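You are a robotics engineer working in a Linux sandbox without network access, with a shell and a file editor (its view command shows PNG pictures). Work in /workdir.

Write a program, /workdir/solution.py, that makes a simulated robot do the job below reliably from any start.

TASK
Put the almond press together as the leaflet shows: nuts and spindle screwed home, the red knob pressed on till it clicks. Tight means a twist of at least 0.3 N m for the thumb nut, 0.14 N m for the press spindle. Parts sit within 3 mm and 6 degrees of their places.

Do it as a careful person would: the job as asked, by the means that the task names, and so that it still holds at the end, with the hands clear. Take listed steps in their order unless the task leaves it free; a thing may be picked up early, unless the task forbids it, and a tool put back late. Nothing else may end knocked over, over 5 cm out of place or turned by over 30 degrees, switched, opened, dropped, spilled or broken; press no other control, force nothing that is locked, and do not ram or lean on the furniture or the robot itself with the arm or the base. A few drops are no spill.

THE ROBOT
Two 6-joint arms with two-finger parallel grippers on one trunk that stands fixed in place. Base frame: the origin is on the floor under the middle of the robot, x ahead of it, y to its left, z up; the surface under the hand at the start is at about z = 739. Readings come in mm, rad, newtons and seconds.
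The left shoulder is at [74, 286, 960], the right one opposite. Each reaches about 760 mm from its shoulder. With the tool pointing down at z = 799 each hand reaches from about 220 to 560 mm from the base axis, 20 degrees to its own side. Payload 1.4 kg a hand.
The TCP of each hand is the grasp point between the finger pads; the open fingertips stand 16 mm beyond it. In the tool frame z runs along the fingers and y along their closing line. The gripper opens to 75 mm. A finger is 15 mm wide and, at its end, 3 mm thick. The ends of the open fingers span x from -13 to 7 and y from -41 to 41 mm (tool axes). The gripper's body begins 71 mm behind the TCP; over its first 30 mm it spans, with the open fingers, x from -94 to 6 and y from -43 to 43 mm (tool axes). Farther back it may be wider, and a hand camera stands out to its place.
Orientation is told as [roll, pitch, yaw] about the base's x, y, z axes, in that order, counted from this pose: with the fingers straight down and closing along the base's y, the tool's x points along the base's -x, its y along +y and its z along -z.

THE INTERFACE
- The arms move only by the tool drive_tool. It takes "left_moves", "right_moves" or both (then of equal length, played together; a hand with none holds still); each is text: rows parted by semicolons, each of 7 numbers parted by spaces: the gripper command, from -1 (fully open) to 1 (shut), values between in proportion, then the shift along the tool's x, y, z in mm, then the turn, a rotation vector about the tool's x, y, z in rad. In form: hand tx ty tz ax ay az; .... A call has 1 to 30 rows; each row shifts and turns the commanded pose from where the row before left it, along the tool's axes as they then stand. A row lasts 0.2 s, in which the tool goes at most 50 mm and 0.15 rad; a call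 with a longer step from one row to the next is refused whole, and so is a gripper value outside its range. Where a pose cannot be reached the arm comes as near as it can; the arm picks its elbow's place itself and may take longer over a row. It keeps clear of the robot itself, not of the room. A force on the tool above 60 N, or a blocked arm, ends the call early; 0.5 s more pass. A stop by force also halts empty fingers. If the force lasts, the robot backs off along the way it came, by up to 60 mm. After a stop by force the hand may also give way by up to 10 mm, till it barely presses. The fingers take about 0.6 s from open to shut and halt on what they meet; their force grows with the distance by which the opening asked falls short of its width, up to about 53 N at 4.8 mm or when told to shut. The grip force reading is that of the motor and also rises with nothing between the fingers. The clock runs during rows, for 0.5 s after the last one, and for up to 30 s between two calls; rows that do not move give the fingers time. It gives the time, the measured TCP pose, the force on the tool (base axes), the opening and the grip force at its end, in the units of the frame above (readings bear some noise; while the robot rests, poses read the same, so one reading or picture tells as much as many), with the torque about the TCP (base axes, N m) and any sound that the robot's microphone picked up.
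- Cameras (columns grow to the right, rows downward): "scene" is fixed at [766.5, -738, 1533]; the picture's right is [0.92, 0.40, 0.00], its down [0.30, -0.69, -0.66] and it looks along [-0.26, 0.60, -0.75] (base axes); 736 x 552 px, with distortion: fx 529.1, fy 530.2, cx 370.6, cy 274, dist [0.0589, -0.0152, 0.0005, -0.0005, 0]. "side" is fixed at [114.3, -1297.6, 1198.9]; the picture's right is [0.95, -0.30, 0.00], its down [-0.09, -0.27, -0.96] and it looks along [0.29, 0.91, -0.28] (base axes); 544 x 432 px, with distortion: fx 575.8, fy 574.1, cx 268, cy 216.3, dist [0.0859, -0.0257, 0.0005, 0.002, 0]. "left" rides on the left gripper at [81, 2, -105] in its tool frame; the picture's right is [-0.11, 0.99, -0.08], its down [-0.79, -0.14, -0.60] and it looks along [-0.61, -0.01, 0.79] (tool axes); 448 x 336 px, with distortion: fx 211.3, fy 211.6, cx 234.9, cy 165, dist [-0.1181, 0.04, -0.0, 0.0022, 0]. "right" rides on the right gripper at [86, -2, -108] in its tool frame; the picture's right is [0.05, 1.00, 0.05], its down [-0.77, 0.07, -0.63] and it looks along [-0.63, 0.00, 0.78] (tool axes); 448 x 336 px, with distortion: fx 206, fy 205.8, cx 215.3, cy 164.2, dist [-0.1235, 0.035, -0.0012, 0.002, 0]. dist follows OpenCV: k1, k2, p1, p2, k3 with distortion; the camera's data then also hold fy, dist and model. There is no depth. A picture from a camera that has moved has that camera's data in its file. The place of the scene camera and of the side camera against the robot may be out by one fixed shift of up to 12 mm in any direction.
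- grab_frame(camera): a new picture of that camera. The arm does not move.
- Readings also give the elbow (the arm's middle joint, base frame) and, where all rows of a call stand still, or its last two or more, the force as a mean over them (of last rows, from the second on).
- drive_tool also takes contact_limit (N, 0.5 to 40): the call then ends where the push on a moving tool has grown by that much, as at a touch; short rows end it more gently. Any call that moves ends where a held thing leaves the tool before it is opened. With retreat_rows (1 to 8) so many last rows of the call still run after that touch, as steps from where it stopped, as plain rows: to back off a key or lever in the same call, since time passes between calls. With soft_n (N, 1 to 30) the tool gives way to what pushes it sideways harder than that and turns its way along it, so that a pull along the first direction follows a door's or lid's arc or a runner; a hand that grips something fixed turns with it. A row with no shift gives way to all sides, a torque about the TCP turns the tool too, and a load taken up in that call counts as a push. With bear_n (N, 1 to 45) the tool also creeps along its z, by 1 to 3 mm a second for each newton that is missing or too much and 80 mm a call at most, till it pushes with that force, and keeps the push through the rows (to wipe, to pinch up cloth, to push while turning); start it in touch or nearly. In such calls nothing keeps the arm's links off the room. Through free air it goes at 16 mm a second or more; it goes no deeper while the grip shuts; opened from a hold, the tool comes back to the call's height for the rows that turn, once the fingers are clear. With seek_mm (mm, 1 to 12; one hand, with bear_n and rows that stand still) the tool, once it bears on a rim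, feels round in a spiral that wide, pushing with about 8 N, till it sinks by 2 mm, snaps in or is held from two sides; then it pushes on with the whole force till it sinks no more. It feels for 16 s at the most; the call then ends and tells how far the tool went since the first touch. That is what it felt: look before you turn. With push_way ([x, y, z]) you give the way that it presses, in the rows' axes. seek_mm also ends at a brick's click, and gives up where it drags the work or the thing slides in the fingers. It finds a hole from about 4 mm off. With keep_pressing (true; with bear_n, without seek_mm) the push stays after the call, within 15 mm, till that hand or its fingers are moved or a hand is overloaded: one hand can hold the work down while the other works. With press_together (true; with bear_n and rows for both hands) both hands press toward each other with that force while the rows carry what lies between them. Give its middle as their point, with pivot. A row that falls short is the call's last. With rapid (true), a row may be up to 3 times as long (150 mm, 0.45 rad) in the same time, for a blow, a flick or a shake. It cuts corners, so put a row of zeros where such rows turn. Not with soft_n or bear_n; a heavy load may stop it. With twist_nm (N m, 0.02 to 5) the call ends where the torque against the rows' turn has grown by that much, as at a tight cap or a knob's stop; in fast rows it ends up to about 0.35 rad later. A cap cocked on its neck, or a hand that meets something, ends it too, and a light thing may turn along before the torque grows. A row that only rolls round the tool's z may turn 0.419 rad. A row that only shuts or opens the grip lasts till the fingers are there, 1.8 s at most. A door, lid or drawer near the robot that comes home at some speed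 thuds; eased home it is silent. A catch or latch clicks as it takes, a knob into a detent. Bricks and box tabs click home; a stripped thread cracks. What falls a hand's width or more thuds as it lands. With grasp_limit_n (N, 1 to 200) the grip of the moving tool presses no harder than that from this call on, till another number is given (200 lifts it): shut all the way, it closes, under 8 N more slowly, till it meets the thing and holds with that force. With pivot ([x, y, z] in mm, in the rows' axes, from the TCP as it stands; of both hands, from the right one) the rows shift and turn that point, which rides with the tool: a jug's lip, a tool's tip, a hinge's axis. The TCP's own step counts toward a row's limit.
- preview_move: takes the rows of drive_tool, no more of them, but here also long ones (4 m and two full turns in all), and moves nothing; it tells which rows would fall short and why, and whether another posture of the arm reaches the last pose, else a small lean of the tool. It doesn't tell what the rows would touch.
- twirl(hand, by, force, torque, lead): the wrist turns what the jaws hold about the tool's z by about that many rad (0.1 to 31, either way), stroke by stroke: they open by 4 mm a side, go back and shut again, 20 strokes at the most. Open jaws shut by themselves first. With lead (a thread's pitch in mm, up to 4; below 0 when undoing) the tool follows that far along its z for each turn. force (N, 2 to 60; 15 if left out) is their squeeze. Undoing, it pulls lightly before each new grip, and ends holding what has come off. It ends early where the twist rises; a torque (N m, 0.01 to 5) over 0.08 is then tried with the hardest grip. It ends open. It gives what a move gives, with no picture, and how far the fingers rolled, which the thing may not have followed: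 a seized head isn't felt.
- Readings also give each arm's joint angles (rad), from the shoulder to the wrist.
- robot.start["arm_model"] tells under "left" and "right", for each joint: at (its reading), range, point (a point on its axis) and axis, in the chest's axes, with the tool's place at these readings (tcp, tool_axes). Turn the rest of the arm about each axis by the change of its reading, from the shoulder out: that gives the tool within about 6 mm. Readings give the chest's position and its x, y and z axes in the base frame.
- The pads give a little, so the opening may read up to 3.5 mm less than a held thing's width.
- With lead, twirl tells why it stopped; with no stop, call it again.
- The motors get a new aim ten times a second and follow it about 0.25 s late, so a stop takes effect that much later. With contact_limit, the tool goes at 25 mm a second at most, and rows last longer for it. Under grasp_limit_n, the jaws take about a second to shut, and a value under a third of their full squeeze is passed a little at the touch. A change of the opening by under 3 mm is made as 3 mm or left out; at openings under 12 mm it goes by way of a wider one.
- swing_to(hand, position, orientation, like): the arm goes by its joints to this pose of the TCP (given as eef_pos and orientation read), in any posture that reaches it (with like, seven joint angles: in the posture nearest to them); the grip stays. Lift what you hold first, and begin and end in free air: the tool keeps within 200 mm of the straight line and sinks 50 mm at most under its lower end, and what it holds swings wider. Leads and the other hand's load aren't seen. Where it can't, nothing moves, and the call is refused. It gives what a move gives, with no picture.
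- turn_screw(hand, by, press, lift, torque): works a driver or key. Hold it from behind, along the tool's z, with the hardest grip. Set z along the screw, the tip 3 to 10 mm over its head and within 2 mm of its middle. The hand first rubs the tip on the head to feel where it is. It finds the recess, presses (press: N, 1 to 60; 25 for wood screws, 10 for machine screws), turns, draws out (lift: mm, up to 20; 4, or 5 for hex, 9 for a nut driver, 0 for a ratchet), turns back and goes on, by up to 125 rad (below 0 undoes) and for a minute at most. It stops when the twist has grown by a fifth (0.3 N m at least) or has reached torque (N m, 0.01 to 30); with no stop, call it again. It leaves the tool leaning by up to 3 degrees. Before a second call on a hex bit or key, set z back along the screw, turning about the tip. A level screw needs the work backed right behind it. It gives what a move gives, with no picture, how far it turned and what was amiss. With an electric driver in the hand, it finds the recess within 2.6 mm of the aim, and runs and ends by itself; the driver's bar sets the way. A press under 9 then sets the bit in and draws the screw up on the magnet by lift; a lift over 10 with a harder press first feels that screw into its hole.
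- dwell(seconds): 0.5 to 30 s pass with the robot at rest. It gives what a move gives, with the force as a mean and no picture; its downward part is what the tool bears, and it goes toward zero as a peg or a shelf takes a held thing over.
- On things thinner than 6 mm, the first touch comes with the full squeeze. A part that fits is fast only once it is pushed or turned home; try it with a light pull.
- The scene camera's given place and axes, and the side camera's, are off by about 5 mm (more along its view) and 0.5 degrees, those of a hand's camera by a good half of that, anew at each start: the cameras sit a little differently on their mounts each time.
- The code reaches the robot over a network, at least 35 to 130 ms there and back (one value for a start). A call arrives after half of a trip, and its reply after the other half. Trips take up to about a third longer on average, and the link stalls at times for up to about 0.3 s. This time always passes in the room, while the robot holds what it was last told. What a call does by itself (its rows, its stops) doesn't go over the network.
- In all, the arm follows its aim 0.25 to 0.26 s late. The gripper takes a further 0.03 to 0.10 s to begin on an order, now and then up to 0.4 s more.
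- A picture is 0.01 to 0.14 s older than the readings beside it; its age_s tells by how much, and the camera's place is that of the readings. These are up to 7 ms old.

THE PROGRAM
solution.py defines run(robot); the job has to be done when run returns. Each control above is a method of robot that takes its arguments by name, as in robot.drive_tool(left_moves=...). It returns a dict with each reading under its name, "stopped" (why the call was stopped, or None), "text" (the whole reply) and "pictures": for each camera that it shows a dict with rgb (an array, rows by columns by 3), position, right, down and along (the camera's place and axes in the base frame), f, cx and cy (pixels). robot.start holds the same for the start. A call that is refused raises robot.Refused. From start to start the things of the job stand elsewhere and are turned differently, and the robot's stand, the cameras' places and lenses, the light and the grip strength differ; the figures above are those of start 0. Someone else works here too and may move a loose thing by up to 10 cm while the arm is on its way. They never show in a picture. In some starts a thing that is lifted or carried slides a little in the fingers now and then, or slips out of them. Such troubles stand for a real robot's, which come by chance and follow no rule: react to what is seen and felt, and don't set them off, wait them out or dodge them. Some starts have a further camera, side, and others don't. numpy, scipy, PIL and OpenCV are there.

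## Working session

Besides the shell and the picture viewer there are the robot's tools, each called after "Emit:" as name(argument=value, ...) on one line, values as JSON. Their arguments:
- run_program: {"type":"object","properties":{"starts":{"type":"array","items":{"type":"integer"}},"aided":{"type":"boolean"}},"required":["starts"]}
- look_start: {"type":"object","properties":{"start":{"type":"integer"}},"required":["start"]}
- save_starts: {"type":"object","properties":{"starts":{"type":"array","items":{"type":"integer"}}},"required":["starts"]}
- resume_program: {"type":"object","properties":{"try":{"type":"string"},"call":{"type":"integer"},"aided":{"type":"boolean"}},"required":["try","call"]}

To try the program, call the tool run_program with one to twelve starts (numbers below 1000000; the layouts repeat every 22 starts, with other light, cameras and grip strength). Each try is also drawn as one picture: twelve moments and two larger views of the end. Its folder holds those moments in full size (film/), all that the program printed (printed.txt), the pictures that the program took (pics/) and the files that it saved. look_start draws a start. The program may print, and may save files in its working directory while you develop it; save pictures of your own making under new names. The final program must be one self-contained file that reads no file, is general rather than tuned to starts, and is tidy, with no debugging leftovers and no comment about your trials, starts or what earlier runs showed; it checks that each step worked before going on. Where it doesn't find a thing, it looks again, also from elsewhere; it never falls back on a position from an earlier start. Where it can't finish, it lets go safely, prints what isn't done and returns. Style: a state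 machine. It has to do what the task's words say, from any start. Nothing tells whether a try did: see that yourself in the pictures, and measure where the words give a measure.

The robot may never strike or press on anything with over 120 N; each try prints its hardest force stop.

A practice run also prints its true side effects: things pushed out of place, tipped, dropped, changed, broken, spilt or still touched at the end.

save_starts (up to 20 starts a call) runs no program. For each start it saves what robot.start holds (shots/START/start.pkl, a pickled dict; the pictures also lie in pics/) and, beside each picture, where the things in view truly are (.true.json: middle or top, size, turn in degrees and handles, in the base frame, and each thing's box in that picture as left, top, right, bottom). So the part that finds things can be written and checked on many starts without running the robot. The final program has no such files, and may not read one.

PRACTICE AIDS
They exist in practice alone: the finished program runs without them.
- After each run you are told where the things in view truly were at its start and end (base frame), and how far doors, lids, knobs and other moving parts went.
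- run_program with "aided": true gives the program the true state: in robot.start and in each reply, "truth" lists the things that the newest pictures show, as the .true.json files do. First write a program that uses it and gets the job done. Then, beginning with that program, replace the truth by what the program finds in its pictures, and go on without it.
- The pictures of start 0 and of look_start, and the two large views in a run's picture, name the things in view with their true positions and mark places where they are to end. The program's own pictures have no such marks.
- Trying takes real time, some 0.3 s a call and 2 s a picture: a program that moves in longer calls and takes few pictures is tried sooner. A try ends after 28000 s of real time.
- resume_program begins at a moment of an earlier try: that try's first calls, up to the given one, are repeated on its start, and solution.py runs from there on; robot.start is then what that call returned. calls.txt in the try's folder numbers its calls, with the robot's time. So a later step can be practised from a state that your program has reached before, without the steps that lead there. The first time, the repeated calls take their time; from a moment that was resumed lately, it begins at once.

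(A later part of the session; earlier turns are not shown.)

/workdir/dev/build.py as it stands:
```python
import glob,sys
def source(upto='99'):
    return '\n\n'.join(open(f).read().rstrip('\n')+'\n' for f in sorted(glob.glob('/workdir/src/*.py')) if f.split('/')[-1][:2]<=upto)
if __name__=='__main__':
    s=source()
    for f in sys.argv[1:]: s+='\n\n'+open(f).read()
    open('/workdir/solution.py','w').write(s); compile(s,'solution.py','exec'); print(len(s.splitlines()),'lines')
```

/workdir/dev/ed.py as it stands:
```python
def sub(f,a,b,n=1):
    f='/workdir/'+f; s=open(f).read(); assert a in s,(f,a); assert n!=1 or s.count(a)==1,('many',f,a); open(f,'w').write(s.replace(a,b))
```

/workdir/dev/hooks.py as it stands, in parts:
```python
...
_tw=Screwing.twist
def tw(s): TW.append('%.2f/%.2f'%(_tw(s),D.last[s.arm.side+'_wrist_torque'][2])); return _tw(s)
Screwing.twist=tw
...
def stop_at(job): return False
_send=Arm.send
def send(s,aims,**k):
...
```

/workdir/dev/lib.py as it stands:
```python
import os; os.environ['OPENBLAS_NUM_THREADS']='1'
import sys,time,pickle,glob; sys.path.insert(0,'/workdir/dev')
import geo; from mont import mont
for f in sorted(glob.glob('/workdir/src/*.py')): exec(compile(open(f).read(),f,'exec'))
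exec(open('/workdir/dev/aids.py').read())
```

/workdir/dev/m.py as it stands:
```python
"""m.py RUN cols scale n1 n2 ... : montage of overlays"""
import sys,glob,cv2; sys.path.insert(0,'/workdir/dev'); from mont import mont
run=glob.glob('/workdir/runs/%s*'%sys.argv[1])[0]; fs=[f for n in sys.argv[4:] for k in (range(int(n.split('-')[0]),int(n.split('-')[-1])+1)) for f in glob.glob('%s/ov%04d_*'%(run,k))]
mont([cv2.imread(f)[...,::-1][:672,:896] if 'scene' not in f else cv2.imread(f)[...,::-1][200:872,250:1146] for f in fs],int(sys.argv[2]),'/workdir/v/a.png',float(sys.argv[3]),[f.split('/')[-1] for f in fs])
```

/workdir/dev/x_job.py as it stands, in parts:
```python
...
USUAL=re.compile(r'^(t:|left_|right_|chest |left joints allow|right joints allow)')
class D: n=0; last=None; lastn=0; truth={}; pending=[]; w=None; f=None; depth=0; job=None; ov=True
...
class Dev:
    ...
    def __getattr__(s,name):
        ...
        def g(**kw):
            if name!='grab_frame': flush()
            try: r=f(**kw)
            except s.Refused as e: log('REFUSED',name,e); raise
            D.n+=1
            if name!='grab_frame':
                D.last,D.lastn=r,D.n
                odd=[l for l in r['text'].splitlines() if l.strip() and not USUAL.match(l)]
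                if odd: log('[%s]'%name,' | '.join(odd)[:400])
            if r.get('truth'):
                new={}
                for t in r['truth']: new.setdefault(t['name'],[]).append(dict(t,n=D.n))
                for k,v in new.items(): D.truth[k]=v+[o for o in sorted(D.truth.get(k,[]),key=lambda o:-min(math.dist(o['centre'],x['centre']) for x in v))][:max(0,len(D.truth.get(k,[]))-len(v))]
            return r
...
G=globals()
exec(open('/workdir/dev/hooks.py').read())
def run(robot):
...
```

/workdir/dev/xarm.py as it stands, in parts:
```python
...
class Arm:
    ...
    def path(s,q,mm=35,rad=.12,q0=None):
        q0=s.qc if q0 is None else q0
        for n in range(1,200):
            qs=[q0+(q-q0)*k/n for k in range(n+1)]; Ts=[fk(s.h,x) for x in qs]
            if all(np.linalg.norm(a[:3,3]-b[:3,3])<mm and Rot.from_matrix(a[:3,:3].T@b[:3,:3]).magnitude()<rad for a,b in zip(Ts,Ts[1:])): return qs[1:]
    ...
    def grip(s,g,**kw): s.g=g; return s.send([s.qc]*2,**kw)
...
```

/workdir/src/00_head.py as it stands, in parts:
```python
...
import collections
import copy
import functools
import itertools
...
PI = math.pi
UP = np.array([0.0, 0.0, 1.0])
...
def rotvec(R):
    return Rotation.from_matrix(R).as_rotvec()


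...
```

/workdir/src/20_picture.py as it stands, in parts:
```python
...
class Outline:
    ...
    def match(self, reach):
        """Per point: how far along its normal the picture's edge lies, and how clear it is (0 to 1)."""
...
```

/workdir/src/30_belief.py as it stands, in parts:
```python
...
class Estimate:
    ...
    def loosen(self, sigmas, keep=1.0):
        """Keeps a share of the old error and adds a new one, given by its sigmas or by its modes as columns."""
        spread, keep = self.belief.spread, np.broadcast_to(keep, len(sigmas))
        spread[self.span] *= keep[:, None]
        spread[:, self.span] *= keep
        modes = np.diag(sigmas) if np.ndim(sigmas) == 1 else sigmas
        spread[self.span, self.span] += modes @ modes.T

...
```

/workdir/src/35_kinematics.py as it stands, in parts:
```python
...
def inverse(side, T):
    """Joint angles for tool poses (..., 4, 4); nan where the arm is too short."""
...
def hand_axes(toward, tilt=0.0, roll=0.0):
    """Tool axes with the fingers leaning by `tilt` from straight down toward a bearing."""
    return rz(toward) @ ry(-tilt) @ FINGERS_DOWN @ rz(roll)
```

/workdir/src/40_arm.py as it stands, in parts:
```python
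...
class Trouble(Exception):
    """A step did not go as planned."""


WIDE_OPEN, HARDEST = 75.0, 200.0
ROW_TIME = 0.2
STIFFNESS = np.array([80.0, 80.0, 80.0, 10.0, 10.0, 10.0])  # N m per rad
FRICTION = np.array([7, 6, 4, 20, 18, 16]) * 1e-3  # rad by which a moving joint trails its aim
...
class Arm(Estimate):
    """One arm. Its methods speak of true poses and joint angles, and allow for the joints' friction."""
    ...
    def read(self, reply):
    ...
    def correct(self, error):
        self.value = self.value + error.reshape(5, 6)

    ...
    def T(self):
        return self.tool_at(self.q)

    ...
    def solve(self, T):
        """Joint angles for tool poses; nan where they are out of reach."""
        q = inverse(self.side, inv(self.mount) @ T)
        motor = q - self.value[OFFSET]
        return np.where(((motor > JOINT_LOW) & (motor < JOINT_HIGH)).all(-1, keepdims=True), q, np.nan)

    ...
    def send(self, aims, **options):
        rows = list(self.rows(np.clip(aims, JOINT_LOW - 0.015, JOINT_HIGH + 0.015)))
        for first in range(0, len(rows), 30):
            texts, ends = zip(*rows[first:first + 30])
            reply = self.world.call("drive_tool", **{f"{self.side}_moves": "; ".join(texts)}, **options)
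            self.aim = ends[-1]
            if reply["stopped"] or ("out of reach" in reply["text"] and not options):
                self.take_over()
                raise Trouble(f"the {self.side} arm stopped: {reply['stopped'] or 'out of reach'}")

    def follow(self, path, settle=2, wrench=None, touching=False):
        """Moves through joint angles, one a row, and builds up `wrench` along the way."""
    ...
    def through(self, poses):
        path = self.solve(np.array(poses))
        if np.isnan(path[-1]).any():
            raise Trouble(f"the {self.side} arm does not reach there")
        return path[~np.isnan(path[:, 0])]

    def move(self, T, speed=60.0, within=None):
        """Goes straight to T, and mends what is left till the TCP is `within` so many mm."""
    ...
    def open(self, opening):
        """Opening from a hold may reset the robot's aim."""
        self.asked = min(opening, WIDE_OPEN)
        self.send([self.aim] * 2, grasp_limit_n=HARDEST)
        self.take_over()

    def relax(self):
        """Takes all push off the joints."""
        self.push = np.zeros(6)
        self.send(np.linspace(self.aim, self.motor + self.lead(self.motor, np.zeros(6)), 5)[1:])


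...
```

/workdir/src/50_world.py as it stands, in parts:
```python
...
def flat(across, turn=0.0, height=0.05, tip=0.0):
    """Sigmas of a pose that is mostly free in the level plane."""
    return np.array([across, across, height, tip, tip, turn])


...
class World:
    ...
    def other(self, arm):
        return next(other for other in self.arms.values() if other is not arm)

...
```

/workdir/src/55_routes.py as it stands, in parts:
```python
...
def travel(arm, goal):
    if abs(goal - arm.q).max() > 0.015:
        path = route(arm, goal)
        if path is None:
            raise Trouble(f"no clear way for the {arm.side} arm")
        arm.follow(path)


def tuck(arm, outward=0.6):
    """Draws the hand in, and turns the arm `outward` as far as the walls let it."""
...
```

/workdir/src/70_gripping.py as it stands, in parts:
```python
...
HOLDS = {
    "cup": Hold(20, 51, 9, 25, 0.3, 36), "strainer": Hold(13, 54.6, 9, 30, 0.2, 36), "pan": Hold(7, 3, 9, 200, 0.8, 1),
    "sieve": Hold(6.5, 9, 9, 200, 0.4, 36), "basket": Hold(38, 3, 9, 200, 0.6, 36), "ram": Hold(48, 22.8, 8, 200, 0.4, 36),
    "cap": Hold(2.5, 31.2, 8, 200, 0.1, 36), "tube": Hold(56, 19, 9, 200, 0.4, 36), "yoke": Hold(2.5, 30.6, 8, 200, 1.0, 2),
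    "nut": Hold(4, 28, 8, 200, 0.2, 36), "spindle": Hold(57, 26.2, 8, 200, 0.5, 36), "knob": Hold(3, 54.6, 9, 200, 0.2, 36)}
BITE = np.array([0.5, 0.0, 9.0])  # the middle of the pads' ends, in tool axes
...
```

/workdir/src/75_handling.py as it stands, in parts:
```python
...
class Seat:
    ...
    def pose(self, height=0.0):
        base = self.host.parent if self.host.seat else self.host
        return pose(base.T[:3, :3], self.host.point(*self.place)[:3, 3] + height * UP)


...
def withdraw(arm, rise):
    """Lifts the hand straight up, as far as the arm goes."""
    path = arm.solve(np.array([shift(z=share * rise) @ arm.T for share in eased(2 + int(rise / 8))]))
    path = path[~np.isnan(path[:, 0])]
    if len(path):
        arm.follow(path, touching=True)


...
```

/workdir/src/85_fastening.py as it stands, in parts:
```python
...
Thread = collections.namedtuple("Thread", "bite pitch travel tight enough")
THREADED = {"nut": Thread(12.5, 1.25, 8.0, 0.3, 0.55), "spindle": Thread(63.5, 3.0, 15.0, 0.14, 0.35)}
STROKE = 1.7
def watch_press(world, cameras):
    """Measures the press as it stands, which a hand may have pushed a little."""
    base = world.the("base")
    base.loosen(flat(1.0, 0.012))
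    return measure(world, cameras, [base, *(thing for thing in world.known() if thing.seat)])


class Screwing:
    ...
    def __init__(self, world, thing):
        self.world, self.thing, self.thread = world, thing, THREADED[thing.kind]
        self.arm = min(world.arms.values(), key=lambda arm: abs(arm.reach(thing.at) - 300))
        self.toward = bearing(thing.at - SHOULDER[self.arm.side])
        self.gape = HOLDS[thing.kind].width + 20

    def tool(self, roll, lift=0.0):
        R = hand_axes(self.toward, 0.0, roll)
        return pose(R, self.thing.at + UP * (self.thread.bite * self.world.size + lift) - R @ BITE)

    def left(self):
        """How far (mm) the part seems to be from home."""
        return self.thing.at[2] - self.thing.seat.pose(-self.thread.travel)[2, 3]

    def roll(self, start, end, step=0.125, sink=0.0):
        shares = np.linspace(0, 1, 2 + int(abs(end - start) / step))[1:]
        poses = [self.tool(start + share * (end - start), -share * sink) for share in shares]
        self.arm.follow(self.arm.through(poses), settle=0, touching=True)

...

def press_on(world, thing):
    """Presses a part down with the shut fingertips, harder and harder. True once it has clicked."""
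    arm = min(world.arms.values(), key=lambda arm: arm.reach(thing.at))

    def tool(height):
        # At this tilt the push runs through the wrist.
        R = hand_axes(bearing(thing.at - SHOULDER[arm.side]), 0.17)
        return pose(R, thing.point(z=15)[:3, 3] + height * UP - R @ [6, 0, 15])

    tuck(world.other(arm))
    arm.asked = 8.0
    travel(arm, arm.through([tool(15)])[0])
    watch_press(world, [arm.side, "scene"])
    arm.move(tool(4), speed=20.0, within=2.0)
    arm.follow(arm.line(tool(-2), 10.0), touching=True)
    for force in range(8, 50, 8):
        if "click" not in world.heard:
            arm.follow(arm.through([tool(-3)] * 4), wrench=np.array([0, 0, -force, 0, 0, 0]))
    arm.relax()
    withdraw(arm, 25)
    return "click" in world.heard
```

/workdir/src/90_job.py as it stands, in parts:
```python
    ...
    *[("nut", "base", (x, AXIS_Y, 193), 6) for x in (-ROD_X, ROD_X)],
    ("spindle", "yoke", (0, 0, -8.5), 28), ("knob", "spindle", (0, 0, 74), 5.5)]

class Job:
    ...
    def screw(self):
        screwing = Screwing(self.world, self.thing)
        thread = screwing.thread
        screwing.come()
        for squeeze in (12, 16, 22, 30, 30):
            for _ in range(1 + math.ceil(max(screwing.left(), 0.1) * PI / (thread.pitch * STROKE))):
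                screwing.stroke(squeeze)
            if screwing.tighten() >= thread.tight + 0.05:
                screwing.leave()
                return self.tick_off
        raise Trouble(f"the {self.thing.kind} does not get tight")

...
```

```bash
cd /workdir && for r in 013 014 015 016; do echo $r; grep -v AIM runs/${r}_start28/dev.log | cut -c1-330 | head -40 | grep -v "measure\|seat off\|File\|\^" | head -24; done
```

```text
013
 470  1014 RESUME /workdir/ck/1013.8_339_130_1039_328_-75_978.pkl 1013.8_339_130_1039_328_-75_978
 470  1014 == choose nut (ck 470) cpu 1
 470  1014 [-3.9 -6.5  3.3 -1.5  3.  -1.3 -6.4 -4.5  3.9 -5.5 -3.4 -8. ]
 470  1014 [ -8.7  -8.7  12.9  -9.5  -0.4  13.2   3.2 -13.7   9.7 -18.3   5.1   7.3]
 475  1026 ready nut 946.0 [938.0, 954.0] -161.0 base [387.0, -113.0] 117.0 q5 -1.663 aim -1.665 46.2 F [3.5 3.8 2.3] M [-0.06, 0.09, -0.1] [ 0.2 -1.  11.9]
 478  1035  turned nut 946.0 [937.0, 954.0] 103.0 base [387.0, -113.0] 117.0 q5 -0.083 aim -0.056 28.6 F [-6.6 -4.8 -4. ] M [-0.01, 0.18, 0.1] [ 0.5 -0.4 11.4]
 480  1041  turned nut 945.0 [937.0, 954.0] 7.0 base [387.0, -113.0] 117.0 q5 1.489 aim 1.521 28.6 F [4.7 4.6 1.4] M [0.13, -0.12, 0.11] [ 0.9 -0.  11.3]
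 484  1051 back nut 945.0 [937.0, 954.0] 7.0 base [387.0, -113.0] 117.0 q5 -1.656 aim -1.663 45.6 F [6.3 5.5 2.8] M [-0.17, 0.04, -0.02] [-0.7 -0.8 11.3]
 487  1060  turned nut 945.0 [937.0, 953.0] -90.0 base [387.0, -112.0] 117.0 q5 -0.077 aim -0.056 28.9 F [-7.8 -6.6  0. ] M [0.23, 0.01, 0.08] [ 0.6  0.2 10.7]
 489  1067  turned nut 945.0 [936.0, 953.0] 174.0 base [387.0, -112.0] 117.0 q5 1.491 aim 1.521 28.9 F [4.2 4.4 1. ] M [0.17, -0.11, 0.09] [ 1.3 -0.5 10.3]
 493  1077 back nut 945.0 [936.0, 953.0] 174.0 base [387.0, -112.0] 117.0 q5 -1.652 aim -1.663 45.9 F [4.9 3.7 0.4] M [-0.09, -0.04, -0.06] [-0.9 -0.2  9.9]
 496  1086  turned nut 944.0 [936.0, 952.0] -20.0 base [387.0, -112.0] 117.0 q5 1.506 aim 1.521 27.8 F [6.4 4.4 2.5] M [0.04, 0.12, 0.13] [ 1.6 -0.9  9.4]
 500  1096 back nut 944.0 [936.0, 952.0] -19.0 base [387.0, -112.0] 117.0 q5 -1.655 aim -1.663 45.6 F [4.6 4.2 0.6] M [-0.16, -0.03, -0.04] [-1.7 -0.2 10.5]
 503  1105  turned nut 943.0 [935.0, 952.0] 148.0 base [387.0, -112.0] 117.0 q5 1.495 aim 1.521 28.9 F [4.6 3.6 2.2] M [0.17, -0.06, 0.09] [ 1.4 -1.1  9.4]
 509  1124  turned nut 943.0 [934.0, 951.0] -47.0 base [387.0, -112.0] 117.0 q5 1.502 aim 1.521 28.4 F [5.9 4.4 2.2] M [0.12, -0.06, 0.07] [ 1.5 -1.2  8.5]
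 515  1144  turned nut 942.0 [934.0, 950.0] 125.0 base [387.0, -112.0] 118.0 q5 1.497 aim 1.521 27.8 F [5.7 4.  2. ] M [0.17, -0.07, 0.09] [ 1.4 -1.1  8.1]
 521  1163  turned nut 941.0 [933.0, 950.0] -67.0 base [387.0, -112.0] 118.0 q5 1.506 aim 1.521 28.6 F [5.2 3.7 1.9] M [0.05, 0.03, 0.08] [ 0.7 -0.7  8.1]
 527  1182  turned nut 941.0 [932.0, 949.0] 97.0 base [387.0, -112.0] 118.0 q5 1.502 aim 1.521 28.4 F [5.8 3.8 1. ] M [0.18, -0.14, 0.08] [ 0.8 -0.6  6.3]
 533  1201  turned nut 940.0 [932.0, 948.0] -91.0 base [387.0, -112.0] 118.0 q5 1.504 aim 1.521 27.8 F [4.6 4.2 1.1] M [0.2, -0.12, 0.08] [ 0.9 -0.8  6. ]
 539  1220  turned nut 939.0 [931.0, 948.0] 76.0 base [387.0, -112.0] 118.0 q5 1.503 aim 1.521 28.9 F [5.3 3.9 2.1] M [0.16, -0.12, 0.13] [ 1.3 -1.2  5.8]
 545  1240  turned nut 939.0 [930.0, 947.0] -120.0 base [387.0, -112.0] 118.0 q5 1.506 aim 1.521 28.4 F [5.7 3.4 1.8] M [0.14, -0.1, 0.11] [ 1.4 -2.   5.7]
 551  1259  turned nut 938.0 [930.0, 946.0] 53.0 base [387.0, -112.0] 118.0 q5 1.506 aim 1.521 27.5 F [6.2 3.8 1.1] M [0.16, -0.04, 0.14] [ 1.1 -2.1  4.7]
 558  1278  turned nut 938.0 [930.0, 946.0] 31.0 base [387.0, -112.0] 118.0 q5 1.503 aim 1.521 28.6 F [6.1 4.4 2.1] M [0.13, -0.01, 0.16] [-0.1 -0.6  5.1]
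 564  1288 END
014
 470  1288 RESUME /workdir/ck/1013.8_339_130_1039_328_-75_978.pkl 1288.5_339_130_1040_323_-64_950
 470  1288 == choose nut (ck 470) cpu 2
 474  1295 free nut 31.0 base [387.0, -112.0] 118.0 q5 -0.312 lag 0.017 45.6 F [-6.5 -5.5 -2.8] M [0.05, -0.14, 0.06]
 476  1297 free nut 31.0 base [387.0, -112.0] 118.0 q5 -0.284 lag 0.016 45.6 F [-7.6 -6.2 -3.5] M [0.19, 0.04, 0.08]
 478  1298 free nut 31.0 base [387.0, -112.0] 118.0 q5 -0.253 lag 0.012 45.6 F [-6.4 -5.1 -3.5] M [0.08, -0.04, 0.09]
 480  1300 shut nut 31.0 base [387.0, -112.0] 118.0 q5 -0.248 lag 0.006 28.1 F [-7.4 -5.5  0.1] M [0.11, -0.04, 0.11]
 482  1302 step nut 31.0 base [387.0, -112.0] 118.0 q5 -0.246 lag 0.032 28.1 F [-8.3 -4.9  1. ] M [0.18, -0.05, 0.27]
 484  1304 step nut 30.0 base [387.0, -112.0] 118.0 q5 -0.226 lag 0.038 28.1 F [-6.2 -3.7  0.1] M [0.03, 0.17, 0.33]
 486  1305 step nut 29.0 base [387.0, -112.0] 118.0 q5 -0.202 lag 0.041 28.1 F [-8.3 -5.7 -0.3] M [0.2, -0.09, 0.36]
 488  1307 step nut 27.0 base [387.0, -112.0] 118.0 q5 -0.181 lag 0.047 28.1 F [-1.   2.3 -0.8] M [0.03, 0.15, 0.39]
 490  1308 step nut 26.0 base [387.0, -112.0] 118.0 q5 -0.156 lag 0.048 28.1 F [-7.3 -4.  -1.1] M [0.03, 0.2, 0.43]
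 492  1310 step nut 24.0 base [387.0, -112.0] 118.0 q5 -0.135 lag 0.054 28.1 F [-4.5 -2.2 -2.1] M [0.04, 0.13, 0.48]
 494  1311 step nut 23.0 base [387.0, -112.0] 118.0 q5 -0.106 lag 0.052 28.1 F [-7.9 -4.1 -1. ] M [-0.01, 0.08, 0.52]
 496  1313 step nut 21.0 base [387.0, -112.0] 118.0 q5 -0.084 lag 0.058 28.1 F [-5.1 -2.4 -1.2] M [-0.09, -0.02, 0.56]
 498  1314 step nut 21.0 base [387.0, -112.0] 118.0 q5 -0.059 lag 0.059 28.4 F [-6.7 -4.2  0.6] M [0.12, -0.06, 0.53]
 500  1316 step nut 20.0 base [387.0, -112.0] 118.0 q5 -0.030 lag 0.057 28.4 F [-4.4 -2.1 -1.5] M [0.02, -0.15, 0.5]
 502  1317 step nut 20.0 base [387.0, -112.0] 118.0 q5 0.002 lag 0.051 28.4 F [-2.4 -1.  -1.4] M [0.09, -0.03, 0.46]
 504  1319 step nut 19.0 base [387.0, -112.0] 118.0 q5 0.032 lag 0.048 28.4 F [-1.7  0.  -0.7] M [-0.02, -0.11, 0.42]
 506  1320 step nut 19.0 base [387.0, -112.0] 118.0 q5 0.066 lag 0.042 28.1 F [ 2.1  4.6 -0.2] M [0.02, -0.08, 0.35]
 508  1322 step nut 19.0 base [387.0, -112.0] 118.0 q5 0.099 lag 0.035 28.1 F [2.2 4.9 1.5] M [0.01, -0.12, 0.27]
 510  1324 step nut 19.0 base [387.0, -112.0] 118.0 q5 0.132 lag 0.029 28.1 F [7.9 8.8 0. ] M [-0.26, -0.08, 0.2]
 512  1325 step nut 19.0 base [387.0, -112.0] 118.0 q5 0.166 lag 0.021 27.8 F [-2.   1.2  1.5] M [0.07, -0.02, 0.15]
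 514  1327 step nut 19.0 base [387.0, -112.0] 118.0 q5 0.201 lag 0.014 27.8 F [7.4 7.9 1.5] M [-0.28, -0.04, 0.11]
 516  1328 step nut 19.0 base [387.0, -112.0] 118.0 q5 0.236 lag 0.005 27.3 F [7.2 6.5 1.7] M [-0.04, 0.14, 0.08]
015
 429   924 RESUME /workdir/ck/924.0_314_-37_1086_394_-201_983.pkl 924.0_315_-37_1085_394_-201_983
 429   924 == choose nut (ck 429) cpu 2
 429   924 == take nut (ck 429) cpu 2
 432   937  < track ('nut', 0.82)
 432   937 < still_there (True, 'nut at [ 380. -531.  739.] lean 0.0 | relerr [-1.1 -0.4 -0.9] tilt 0 yaw 102.0/0', 'size 1.023 level 738.6')
 435   943 < grasp right miss [0.1 0.8 0.3] open 27.8 tilt 10 q [-0.6  0.8  1.7  0.5  0.1  0.6] F [ 0.5 -0.5  3.7] M [-0.02, 0.16, -0.03]
 436   946 == fit nut (ck 436) cpu 4
 439   956  < track ('nut', 0.74)
 439   956 < carry nut at [323. -61. 955.] lean 0.6 | relerr [-1.  -0.7 -1. ] tilt 1 yaw -150.0/107 q [ 0.7  0.4  1.4  1.2 -0.   0.1]
 440   962 < look_at (True, 'dist 324')
 443   962 < watch off [-0.2  0.1] h 18.5 F [-5.3 -6.8 -3.7] M [-0.12, 0.01, -0.09] nut at [323. -61. 955.] lean 1.0 | relerr [-1.1 -0.7 -1. ] tilt 1 yaw -149.0/107
 447   966 < watch off [-1.  -0.6] h 10.3 F [-0.2 -0.8  1.3] M [0.0, 0.17, 0.08] nut at [321. -61. 947.] lean 0.5 | relerr [-0.9 -1.4 -2.1] tilt 1 yaw -149.0/107
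 448   970 < line_up off [-0.1 -0. ] h 10.7 F [-0.1  1.1  0. ] M [-0.03, 0.16, -0.02]
 449   973 < dip off [-0.4 -0.3] h 0.1 F [-1.1 -0.6  4. ] M [-0.09, -0.02, -0.14]
 450   975 < lower off [-0.2 -0.3] h 0.5 F [7.6 5.2 3.2] M [-0.01, 0.31, -0.08]
 455   979 < watch off [-0.3 -0.2] h -0.7 F [-6.6 -4.8 -3.8] M [0.1, -0.04, -0.11] nut at [321. -60. 936.] lean 0.7 | relerr [-1.4 -1.2 -2.1] tilt 0 yaw -146.0/108
 455   979 == screw nut (ck 452) cpu 10
 464  1009  [drive_tool] right hand out of reach, approached as far as the arm can: row 1 (row 1: the arm can't take that pose from this posture; short by 0.0 mm and 0.07 rad)
 465  1010 Traceback (most recent call last):
    job.step()
    self.state = self.state()
    screwing.stroke(squeeze)
    try: r=f(*a,**k)
    self.arm.set_jaws(self.gape)
016
 452   979 RESUME /workdir/ck/978.7_167_-17_1076_331_-72_989.pkl 978.7_167_-16_1076_332_-72_989
 452   979 == screw nut (ck 452) cpu 2
 453   985 aims max [-0.008, -0.084, 1.808, 1.309, -0.028, 0.002] last [-0.008, -0.33, 1.808, 1.309, -0.028, 0.002] motor [-0.016, -0.311, 1.784, 1.292, -0.047, -0.01] [0.016, -0.311, 0.0, 1.784, 1.292, 1.618, 0.01]
 455   992 aims max [0.846, 0.364, 1.467, 1.502, -0.019, 0.002] last [0.846, 0.364, 1.399, 1.411, -0.035, -1.67] motor [0.841, 0.349, 1.41, 1.437, -0.016, -1.666] [0.841, 0.349, 0.0, 1.41, 1.436, 1.555, -1.667]
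 458   996 aims max [0.847, 0.369, 1.524, 1.408, 0.018, -1.649] last [0.847, 0.369, 1.524, 1.318, 0.018, -1.649] motor [0.841, 0.353, 1.501, 1.346, -0.006, -1.664] [0.841, 0.353, 0.0, 1.501, 1.346, 1.566, -1.665]
 459   999  aims max [0.847, 0.369, 1.524, 1.318, 0.018, -1.649] last [0.847, 0.369, 1.524, 1.318, 0.018, -1.649] motor [0.841, 0.356, 1.504, 1.342, -0.001, -1.665] [0.841, 0.356, 0.0, 1.504, 1.342, 1.569, -1.665]
 461  1006  aims max [0.849, 0.577, 1.518, 1.445, 0.022, 1.512] last [0.579, 0.325, 1.518, 1.316, 0.022, 1.512] motor [0.594, 0.367, 1.494, 1.339, -0.009, 1.471] [0.593, 0.367, 0.0, 1.494, 1.339, 1.562, 1.471]
 462  1008  [drive_tool] right hand out of reach, approached as far as the arm can: row 1 (row 1: the arm can't take that pose from this posture; short by 0.0 mm and 0.07 rad)
 462  1008  t: 1007.8
left_eef_pos: [284.7, 303.7, 1055.6]
left_orientation: [0.042, -0.377, -0.004]
left_ft_force: [4.0, -2.8, 4.1]
left_mean force: [4.02, -1.99, 4.0]
left_wrist_torque: [0.06, -0.11, 0.1]
left_opening: 75.1
left_finger_force: 0.1
left_joint angles: [0.016, -0.311, 0.0, 1.784, 1.293, 1.616, 0.01]
left_elbow: [-0.9, 301.0, 1210.9]
right_eef_pos: [322.5, -66.9, 954.5]
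right_orientation: [-0.061, 0.019, -0.886]
right_ft_force: [1.2, -0.2, -0.2]
right_mean force: [0.04, 0.41, -0.02]
right_wrist_torque: [-0.03, -0.04, -0.03]
right_opening: 47.8
```

```bash
cd /workdir && cat dev/ed.py && python3 - <<'E'
import sys; sys.path.insert(0,'dev'); from ed import sub
s=open('dev/hooks.py').read(); s=s[:s.index('_send=Arm.send')]
s=s.replace("TW.append('%.2f/%.2f'%(_tw(s),D.last[s.arm.side+'_wrist_torque'][2]))","TW.append('%.2f'%_tw(s))")
open('dev/hooks.py','w').write(s)
sub('dev/x_job.py',"if l.strip() and not USUAL.match(l)]","if l.strip() and not USUAL.match(l) and not ('out of reach' in l and 'grasp_limit_n' in kw)]")
sub('src/40_arm.py','''    """A step did not go as planned."""
''','''    """A step did not go as planned."""


class Slip(Trouble):
    """The jaws have lost their hold."""
''')
sub('src/40_arm.py','''                raise Trouble(f"the {self.side} arm stopped: {reply['stopped'] or 'out of reach'}")''','''                why = reply["stopped"] or "out of reach"
                raise (Slip if "left the tool" in why else Trouble)(f"the {self.side} arm stopped: {why}")''')
s=open('src/85_fastening.py').read()
a=s.index('    def roll(self'); b=s.index('def press_on')
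s=s[:a]+'''    def roll(self, end, step=0.125, sink=0.0):
        start = self.angle()
        shares = np.linspace(0, 1, 2 + int(abs(end - start) / step))[1:]
        poses = [self.tool(start + share * (end - start), -share * sink) for share in shares]
        self.arm.follow(self.arm.through(poses), settle=0, touching=True)

    def angle(self):
        return rotvec(hand_axes(self.toward).T @ self.arm.T[:3, :3])[2]

    def twist(self):
        """The torque against the wrist's turn, with its own friction."""
        return self.world.reply[f"{self.arm.side}_wrist_torque"][2]

    def shut(self, squeeze):
        self.arm.shut(squeeze)
        if abs(self.arm.opening - HOLDS[self.thing.kind].width * self.world.size) > 4:
            raise Trouble(f"the jaws missed the {self.thing.kind}")

    def come(self):
        arm = self.arm
        tuck(self.world.other(arm))
        arm.asked = self.gape
        travel(arm, arm.through([self.tool(-STROKE, 25)])[0])
        watch_press(self.world, [arm.side, "scene"])
        arm.move(self.tool(-STROKE), speed=30.0, within=2.0)

    def go_back(self, sunk):
        """Lets go of the part, which should have gone down by so much, and winds the wrist back."""
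        self.thing.correct(np.array([0, 0, -sunk, 0, 0, 0]))
        self.thing.loosen(flat(0.1, height=0.3 * self.thread.pitch, tip=0.003))
        self.arm.open(self.gape)
        self.roll(-STROKE)
        watch_press(self.world, [self.arm.side])

    def stroke(self, squeeze):
        """One quick turn of the wrist, with a squeeze so light that the pads slip once the part is home."""
        self.shut(squeeze)
        with contextlib.suppress(Slip):
            self.roll(STROKE, sink=self.advance + 0.5)
        self.go_back(self.advance)

    def tighten(self):
        """Turns in small steps with the hardest grip. Gives the greatest twist that the part has taken."""
        self.roll(0.1 - STROKE, 0.025)
        friction, most, asked = np.clip(self.twist(), 0.07, 0.15), 0.0, self.angle()
        self.shut(HARDEST)
        with contextlib.suppress(Slip):
            while asked < STROKE and most < self.thread.enough:
                asked += 0.15 if self.twist() - friction < 0.08 else 0.06
                self.roll(asked, 0.05)
                most = max(most, self.twist() - friction)
                if most > self.thread.tight + 0.08 and self.twist() - friction < 0.75 * most:
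                    break
            self.arm.relax()
        self.go_back(self.advance * (asked + STROKE) / (2 * STROKE))
        return most


'''+s[b:]
s=s.replace('''        self.gape = HOLDS[thing.kind].width + 20
''','''        self.gape = HOLDS[thing.kind].width + 20
        self.advance = self.thread.pitch * STROKE / PI
''')
open('src/85_fastening.py','w').write(s)
sub('src/00_head.py','import copy\n','import contextlib\nimport copy\n')
s=open('src/90_job.py').read()
a=s.index('        thread = screwing.thread'); b=s.index('        raise Trouble(f"the {self.thing.kind} does not get tight")')
s=s[:a]+'''        thread, strokes = screwing.thread, screwing.thread.travel / screwing.advance
        screwing.come()
        for count in range(int(2 * strokes) + 6):
            if screwing.left() > 0 and count < 2 * strokes:
                screwing.stroke(12 if count < strokes + 3 else 24)
            elif screwing.tighten() > thread.tight + 0.04:
                withdraw(screwing.arm, 35)
                return self.tick_off
'''+s[b:]
open('src/90_job.py','w').write(s)
E
python3 dev/build.py dev/x_job.py
```

```text
def sub(f,a,b,n=1):
    f='/workdir/'+f; s=open(f).read(); assert a in s,(f,a); assert n!=1 or s.count(a)==1,('many',f,a); open(f,'w').write(s.replace(a,b))
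2295 lines
```

Emit:
resume_program(try="015_start28", call=452, aided=true)

```text
start 28: the program ran to its end; ended at 1373 s after 170 calls; force stops 0; side effects: the hand isn't clear of ap spindle; picture: runs/019_start28/film.png
truly, at the start (base frame, mm): press base middle [478.0, -173.0, 841.0], turned 127.0 degrees; catch cup middle [481.0, 237.0, 758.0], turned -57.0 degrees; cup strainer middle [565.0, 2.0, 752.0], turned 59.0 degrees; drip pan middle [332.0, 109.0, 751.0], turned 13.0 degrees; sieve plate middle [325.0, 290.0, 749.0], turned -169.0 degrees; pulp basket middle [482.0, 110.0, 768.0], turned -165.0 degrees; press ram middle [620.0, 137.0, 772.0], turned -65.0 degrees; thrust cap middle [392.0, -374.0, 746.0], turned -10.0 degrees; press yoke middle [464.0, -473.0, 749.0], turned 101.0 degrees; spacer tube middle [586.0, -366.0, 795.0], turned 20.0 degrees; spacer tube middle [588.0, -430.0, 795.0], turned 163.0 degrees; press spindle middle [364.0, -485.0, 750.0], turned -67.0 degrees; press knob middle [660.0, -296.0, 747.0], turned -90.0 degrees; thumb nut middle [379.0, -530.0, 747.0], turned 102.0 degrees; thumb nut middle [302.0, -390.0, 747.0], turned -47.0 degrees; spindle holder middle [588.0, -430.0, 754.0], turned -89.0 degrees
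truly, at the end (base frame, mm): press base middle [386.0, -112.0, 841.0], turned 118.0 degrees; catch cup middle [441.0, -84.0, 779.0], turned -20.0 degrees; cup strainer middle [442.0, -83.0, 795.0], turned 87.0 degrees; drip pan middle [375.0, -117.0, 824.0], turned 118.0 degrees; pulp basket middle [357.0, -127.0, 851.0], turned 153.0 degrees; press ram middle [357.0, -128.0, 855.0], turned -98.0 degrees; thrust cap middle [357.0, -128.0, 886.0], turned 28.0 degrees; press yoke middle [355.0, -128.0, 926.0], turned -62.0 degrees; spacer tube middle [319.0, -60.0, 864.0], turned 63.0 degrees; spacer tube middle [391.0, -195.0, 864.0], turned 178.0 degrees; press spindle middle [355.0, -128.0, 946.0], turned 126.0 degrees; press knob middle [660.0, -296.0, 747.0], turned -90.0 degrees; thumb nut middle [319.0, -60.0, 938.0], turned 29.0 degrees; thumb nut middle [392.0, -196.0, 946.0], turned 29.0 degrees
on.py", line 2039, in come
    travel(arm, arm.through([self.tool(-STROKE, 25)])[0])
                ~~~~~~~~~~~^^^^^^^^^^^^^^^^^^^^^^^^^^
  File "solution.py", line 853, in through
    raise Trouble(f"the {self.side} arm does not reach there")
<run_path>.Trouble: the right arm does not reach there
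```

```bash
cd /workdir && grep -v "measure\|seat off\|File\|\^\|track" runs/019_start28/dev.log | cut -c1-230 | tail -n +8
```

```text
 494  1107 < stroke left 3.4 true [934.0, 950.0] yaw 151.0 tilt 0 base [387.0, -113.0] 118.0
 500  1126 < stroke left 2.6 true [933.0, 950.0] yaw -42.0 tilt 0 base [387.0, -113.0] 118.0
 506  1144 < stroke left 1.9 true [932.0, 949.0] yaw 125.0 tilt 0 base [387.0, -112.0] 118.0
 512  1163 < stroke left 1.2 true [932.0, 949.0] yaw -59.0 tilt 0 base [387.0, -112.0] 118.0
 518  1181 < stroke left 0.6 true [931.0, 948.0] yaw 109.0 tilt 0 base [387.0, -112.0] 118.0
 524  1200 < stroke left -0.2 true [930.0, 947.0] yaw -88.0 tilt 0 base [387.0, -112.0] 118.0
 553  1247 < tighten 0.07 left -1.1 true [930.0, 947.0] yaw 89.0 tilt 0 base [386.0, -112.0] 118.0
553 0.05 0.01 0.09 0.09 0.12 0.12 0.08 0.08 0.14 0.14 0.10 0.10 0.09 0.09 0.08 0.08 0.05 0.05 0.07 0.07 0.12 0.12 0.11 0.11 0.08 0.08 0.11 0.11 0.10 0.10 0.12 0.12 0.11 0.11 0.10 0.10 0.10 0.10 0.07 0.07 0.10 0.10 0.11 0.11 0.12
 574  1277 < tighten 0.59 left -1.4 true [930.0, 946.0] yaw 29.0 tilt 0 base [386.0, -112.0] 118.0
574 0.08 0.02 0.11 0.11 0.09 0.09 0.13 0.13 0.14 0.14 0.18 0.18 0.25 0.25 0.21 0.21 0.29 0.29 0.36 0.36 0.42 0.42 0.46 0.46 0.53 0.53 0.53 0.61 0.61 0.61 0.67 0.67
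 575  1280 == tick_off nut (ck 575) cpu 10
 575  1280 == choose nut (ck 575) cpu 10
 575  1280 == take spindle (ck 575) cpu 10
 578  1294 < still_there (True, 'spindle at [ 405. -492.  743.] lean 81.7 | relerr [-0.6  0.6 -1.5] tilt 82 yaw -66.0/169', 'size 1.024 level 738.5')
 584  1305 < grasp right miss [-0.7  0.4  0.2] open 26.5 tilt 40 q [-0.6  0.4  2.6 -0.5 -0.3 -0.4] F [-2.6  1.4  4.6] M [0.01, 0.16, -0.12]
 585  1308 == fit spindle (ck 585) cpu 12
 588  1319 < carry spindle at [ 352. -126.  949.] lean 1.6 | relerr [-0.9 -1.1 -0.7] tilt 1 yaw 127.0/-40 q [ 1.   0.3  1.6  1.3  0.7 -1.4]
 589  1325 < look_at (True, 'dist 395')
 592  1325 < watch off [-3.3  3.4] h 41.3 F [-5.3 -4.9 -3.5] M [-0.07, 0.06, -0.03] spindle at [ 351. -125.  949.] lean 1.0 | relerr [-0.4  0.1 -0.9] tilt 0 yaw 127.0/-40
 596  1329 < watch off [-2.2 -0. ] h 32.3 F [ 2.1  6.5 -0.4] M [-0.16, -0.04, -0.03] spindle at [ 352. -128.  940.] lean 1.0 | relerr [-0.8  0.3  0.1] tilt 1 yaw 126.0/-42
 600  1339 < line_up off [-0.2  0.3] h 32.6 F [-1.3  0.1 -2.2] M [0.22, 0.03, -0.07]
 601  1342 < dip off [-0.1 -0.9] h 24.8 F [-1.5 -0.2  1.2] M [-0.03, -0.01, -0.03]
 608  1349 < watch off [ 0.5 -0.1] h 33.5 F [ 2.2  4.8 -0.8] M [0.02, 0.15, -0.03] spindle at [ 355. -128.  941.] lean 0.6 | relerr [ 0.3  0.3 -0.7] tilt 1 yaw 126.0/-41
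 610  1355 < line_up off [ 0.2 -0. ] h 32.8 F [-0.7 -0.8 -1.4] M [0.09, -0.1, -0.07]
 611  1358 < dip off [ 0.  -0.4] h 24.0 F [-1.3 -2.1 -0.2] M [-0.04, 0.02, 0.03]
 612  1361 < lower off [ 0.1 -0.6] h 0.1 F [ 1.6 -0.1  2.8] M [-0.09, 0.17, 0.0]
 618  1365 < watch off [ 0.4 -0.1] h -2.8 F [-0.8  0.4 -3.4] M [0.13, -0.07, -0.04] spindle at [ 355. -128.  905.] lean 0.4 | relerr [ 0.3  0.1 -1. ] tilt 0 yaw 126.0/-42
 618  1365 == screw spindle (ck 615) cpu 19
 619  1373 Traceback (most recent call last):
    job.step()
    self.state = self.state()
    screwing.come()
    travel(arm, arm.through([self.tool(-STROKE, 25)])[0])
    raise Trouble(f"the {self.side} arm does not reach there")
<run_path>.Trouble: the right arm does not reach there

 622  1373 END
```

```bash
cd /workdir && cat > /tmp/a.py <<'E'
exec(open('/workdir/dev/lib.py').read())
for r in range(160,480,20):
    out=[]
    for lim in (1.45,1.49,1.53,1.57):
        zs=np.arange(800,1100,1.0)
        T=pose(hand_axes(0),np.array([(60+r-44,-300,z) for z in zs]))
        q=inverse('right',T); ok=(q[:,3]<lim)&(q[:,2]>0.36)
        out.append(zs[ok].max() if ok.any() else 0)
    print(r,out)
E
python3 /tmp/a.py
```

```text
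160 [np.float64(989.0), np.float64(1000.0), np.float64(1010.0), np.float64(1021.0)]
180 [np.float64(997.0), np.float64(1008.0), np.float64(1018.0), np.float64(1029.0)]
200 [np.float64(1004.0), np.float64(1014.0), np.float64(1025.0), np.float64(1035.0)]
220 [np.float64(1008.0), np.float64(1019.0), np.float64(1029.0), np.float64(1039.0)]
240 [np.float64(1012.0), np.float64(1022.0), np.float64(1032.0), np.float64(1042.0)]
260 [np.float64(1013.0), np.float64(1023.0), np.float64(1033.0), np.float64(1043.0)]
280 [np.float64(1013.0), np.float64(1023.0), np.float64(1033.0), np.float64(1043.0)]
300 [np.float64(1012.0), np.float64(1021.0), np.float64(1031.0), np.float64(1041.0)]
320 [np.float64(1009.0), np.float64(1018.0), np.float64(1028.0), np.float64(1037.0)]
340 [np.float64(1004.0), np.float64(1014.0), np.float64(1023.0), np.float64(1032.0)]
360 [np.float64(998.0), np.float64(1007.0), np.float64(1016.0), np.float64(1025.0)]
380 [np.float64(989.0), np.float64(999.0), np.float64(1008.0), np.float64(1017.0)]
400 [np.float64(979.0), np.float64(989.0), np.float64(997.0), np.float64(1006.0)]
420 [np.float64(967.0), np.float64(976.0), np.float64(985.0), np.float64(993.0)]
440 [np.float64(952.0), np.float64(960.0), np.float64(969.0), np.float64(977.0)]
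460 [np.float64(933.0), np.float64(942.0), np.float64(950.0), np.float64(957.0)]
```

```bash
cd /workdir && python3 - <<'E'
import sys; sys.path.insert(0,'dev'); from ed import sub
sub('src/85_fastening.py','''        R = hand_axes(self.toward, 0.0, roll)
        return pose(R, self.thing.at + UP * (self.thread.bite * self.world.size + lift) - R @ BITE)
''','''        """The tool's pose at a roll of the wrist, as upright as the wrist can bend."""
        R = hand_axes(self.toward, np.arange(0, 0.25, 0.005), roll)
        poses = pose(R, self.thing.at + UP * (self.thread.bite * self.world.size + lift) - R @ BITE)
        return poses[np.isnan(self.arm.solve(poses)[:, 0]).argmin()]
''')
sub('src/85_fastening.py','Thread(12.5, 1.25, 8.0, 0.3, 0.55), "spindle": Thread(63.5, 3.0, 15.0, 0.14, 0.35)','Thread(12.5, 1.25, 8.7, 0.3, 0.5), "spindle": Thread(63.5, 3.0, 12.0, 0.14, 0.3)')
sub('src/90_job.py','(0, 0, -8.5), 28)','(0, 0, -10.3), 30)')
E
python3 dev/build.py dev/x_job.py
```

```text
2297 lines
```

Emit:
resume_program(try="019_start28", call=615, aided=true)

```text
start 28: the program ran to its end; ended at 1645 s after 116 calls; force stops 0; side effects: none; picture: runs/020_start28/film.png
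truly, at the start (base frame, mm): press base middle [478.0, -173.0, 841.0], turned 127.0 degrees; catch cup middle [481.0, 237.0, 758.0], turned -57.0 degrees; cup strainer middle [565.0, 2.0, 752.0], turned 59.0 degrees; drip pan middle [332.0, 109.0, 751.0], turned 13.0 degrees; sieve plate middle [325.0, 290.0, 749.0], turned -169.0 degrees; pulp basket middle [482.0, 110.0, 768.0], turned -165.0 degrees; press ram middle [620.0, 137.0, 772.0], turned -65.0 degrees; thrust cap middle [392.0, -374.0, 746.0], turned -10.0 degrees; press yoke middle [464.0, -473.0, 749.0], turned 101.0 degrees; spacer tube middle [586.0, -366.0, 795.0], turned 20.0 degrees; spacer tube middle [588.0, -430.0, 795.0], turned 163.0 degrees; press spindle middle [364.0, -485.0, 750.0], turned -67.0 degrees; press knob middle [660.0, -296.0, 747.0], turned -90.0 degrees; thumb nut middle [379.0, -530.0, 747.0], turned 102.0 degrees; thumb nut middle [302.0, -390.0, 747.0], turned -47.0 degrees; spindle holder middle [588.0, -430.0, 754.0], turned -89.0 degrees
truly, at the end (base frame, mm): press base middle [386.0, -112.0, 841.0], turned 118.0 degrees; catch cup middle [441.0, -84.0, 779.0], turned -20.0 degrees; cup strainer middle [442.0, -83.0, 795.0], turned 87.0 degrees; drip pan middle [375.0, -117.0, 824.0], turned 118.0 degrees; sieve plate middle [358.0, -128.0, 827.0], turned -169.0 degrees; pulp basket middle [357.0, -127.0, 851.0], turned 153.0 degrees; press ram middle [357.0, -128.0, 855.0], turned -98.0 degrees; thrust cap middle [357.0, -128.0, 886.0], turned 28.0 degrees; press yoke middle [355.0, -128.0, 926.0], turned -62.0 degrees; spacer tube middle [319.0, -60.0, 864.0], turned 63.0 degrees; spacer tube middle [391.0, -195.0, 864.0], turned 178.0 degrees; press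 spindle middle [355.0, -128.0, 937.0], turned 130.0 degrees; press knob middle [355.0, -128.0, 975.0], turned -62.0 degrees; thumb nut middle [319.0, -60.0, 938.0], turned 29.0 degrees; thumb nut middle [392.0, -196.0, 946.0], turned 28.0 degrees
le "solution.py", line 2292, in run
    job.step()
    ~~~~~~~~^^
  File "solution.py", line 2202, in step
    self.state = self.state()
                 ~~~~~~~~~~^^
  File "solution.py", line 2193, in press
    raise Trouble("the knob has not clicked")
<run_path>.Trouble: the knob has not clicked
```

```bash
cd /workdir && grep -v "measure\|seat off\|File\|\^\|track" runs/020_start28/dev.log | cut -c1-230
```

```text
 615  1365 RESUME /workdir/ck/1365.1_433_86_1110_365_-133_1014.pkl 1365.1_433_86_1110_365_-133_1014
 615  1365 == screw spindle (ck 615) cpu 2
 628  1400 < stroke left 7.2 true [904.0, 985.0] yaw -67.0 tilt 0 base [386.0, -112.0] 118.0
 634  1418 < stroke left 5.3 true [902.0, 984.0] yaw 102.0 tilt 0 base [386.0, -112.0] 118.0
 640  1436 < stroke left 3.9 true [900.0, 982.0] yaw -92.0 tilt 0 base [386.0, -112.0] 118.0
 646  1455 < stroke left 2.8 true [899.0, 980.0] yaw 77.0 tilt 0 base [386.0, -112.0] 118.0
 652  1473 < stroke left 1.3 true [897.0, 979.0] yaw -117.0 tilt 0 base [386.0, -112.0] 118.0
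 658  1491 < stroke left 0.5 true [896.0, 978.0] yaw 130.0 tilt 0 base [386.0, -112.0] 118.0
 664  1509 < stroke left 0.2 true [896.0, 978.0] yaw 130.0 tilt 0 base [386.0, -112.0] 118.0
 670  1527 < stroke left 0.0 true [896.0, 978.0] yaw 130.0 tilt 0 base [386.0, -112.0] 118.0
 676  1546 < stroke left -0.1 true [896.0, 978.0] yaw 130.0 tilt 0 base [386.0, -112.0] 118.0
 684  1556 < tighten 0.50 left 0.4 true [896.0, 978.0] yaw 130.0 tilt 0 base [386.0, -112.0] 118.0
684 0.06 0.11 0.57 0.57
 685  1558 == tick_off spindle (ck 685) cpu 9
 685  1558 == choose spindle (ck 685) cpu 9
 685  1558 == take knob (ck 685) cpu 9
 688  1569 < still_there (True, 'knob at [ 661. -293.  738.] lean 0.0 | relerr [ 0.9  2.  -1.7] tilt 0 yaw -90.0/0', 'size 1.024 level 738.5')
 692  1577 < grasp right miss [ 0.6  0.  -0.3] open 55.9 tilt 35 q [0.  1.2 0.9 0.4 0.  0. ] F [ 1.7  0.2 -0.5] M [0.07, 0.09, 0.1]
 693  1579 == fit knob (ck 693) cpu 10
 696  1588 < carry knob at [ 352. -125.  992.] lean 0.9 | relerr [-0.2 -0.9 -0.9] tilt 1 yaw -62.0/29 q [ 0.5 -0.1  1.9  0.8 -0.   0. ]
 697  1594 < look_at (True, 'dist 289')
 700  1594 < watch off [-2.3  2.2] h 20.9 F [-5.4 -3.3 -3.3] M [-0.09, 0.1, 0.04] knob at [ 352. -125.  992.] lean 0.8 | relerr [0.  0.2 0.7] tilt 1 yaw -62.0/29
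 705  1600 < watch off [-0.3  0.5] h 9.1 F [0.3 0.2 1.2] M [0.14, -0.1, 0.03] knob at [ 354. -127.  980.] lean 0.3 | relerr [-0.1  0.5  0.9] tilt 1 yaw -62.0/28
 706  1603 < line_up off [-0.1  0.1] h 9.2 F [-1.  -0.1 -1.3] M [0.07, 0.07, -0.02]
 707  1606 < dip off [0.5 0.3] h 0.1 F [-3.2 -0.9 -0.1] M [0.08, -0.05, -0.02]
 708  1608 < lower off [ 0.  -0.1] h -2.5 F [4.5 2.5 2.6] M [0.02, 0.14, 0.04]
 714  1612 < watch off [0.4 0.2] h -3.4 F [-5.1 -2.  -4.4] M [0.13, -0.11, -0.05] knob at [ 355. -127.  968.] lean 1.3 | relerr [-0.5  0.2  0.4] tilt 0 yaw -62.0/28
 714  1612 == press knob (ck 711) cpu 16
 721  1630  [drive_tool] heard: snap
 728  1644 < press_on (False, 'true [967.0, 983.0] yaw -62.0 tilt 0 base [386.0, -112.0] 118.0')
 728  1644 Traceback (most recent call last):
    job.step()
    self.state = self.state()
    raise Trouble("the knob has not clicked")
<run_path>.Trouble: the knob has not clicked

 731  1644 END
```

```bash
cd /workdir && python3 dev/m.py 020 3 0.6 622 684 698 699 718 731; ls runs/020_start28/film | tail -5; grep -n "snap\|crack\|heard" runs/0*/dev.log | cut -c1-150; cat runs/020_start28/printed.txt | tail -5
```

```text
07_1595s.png
08_1600s.png
09_1613s.png
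10_1645s.png
11_1645s.png
runs/020_start28/dev.log:46: 721  1630  [drive_tool] heard: snap
                 ~~~~~~~~~~^^
  File "solution.py", line 2193, in press
    raise Trouble("the knob has not clicked")
<run_path>.Trouble: the knob has not clicked
```

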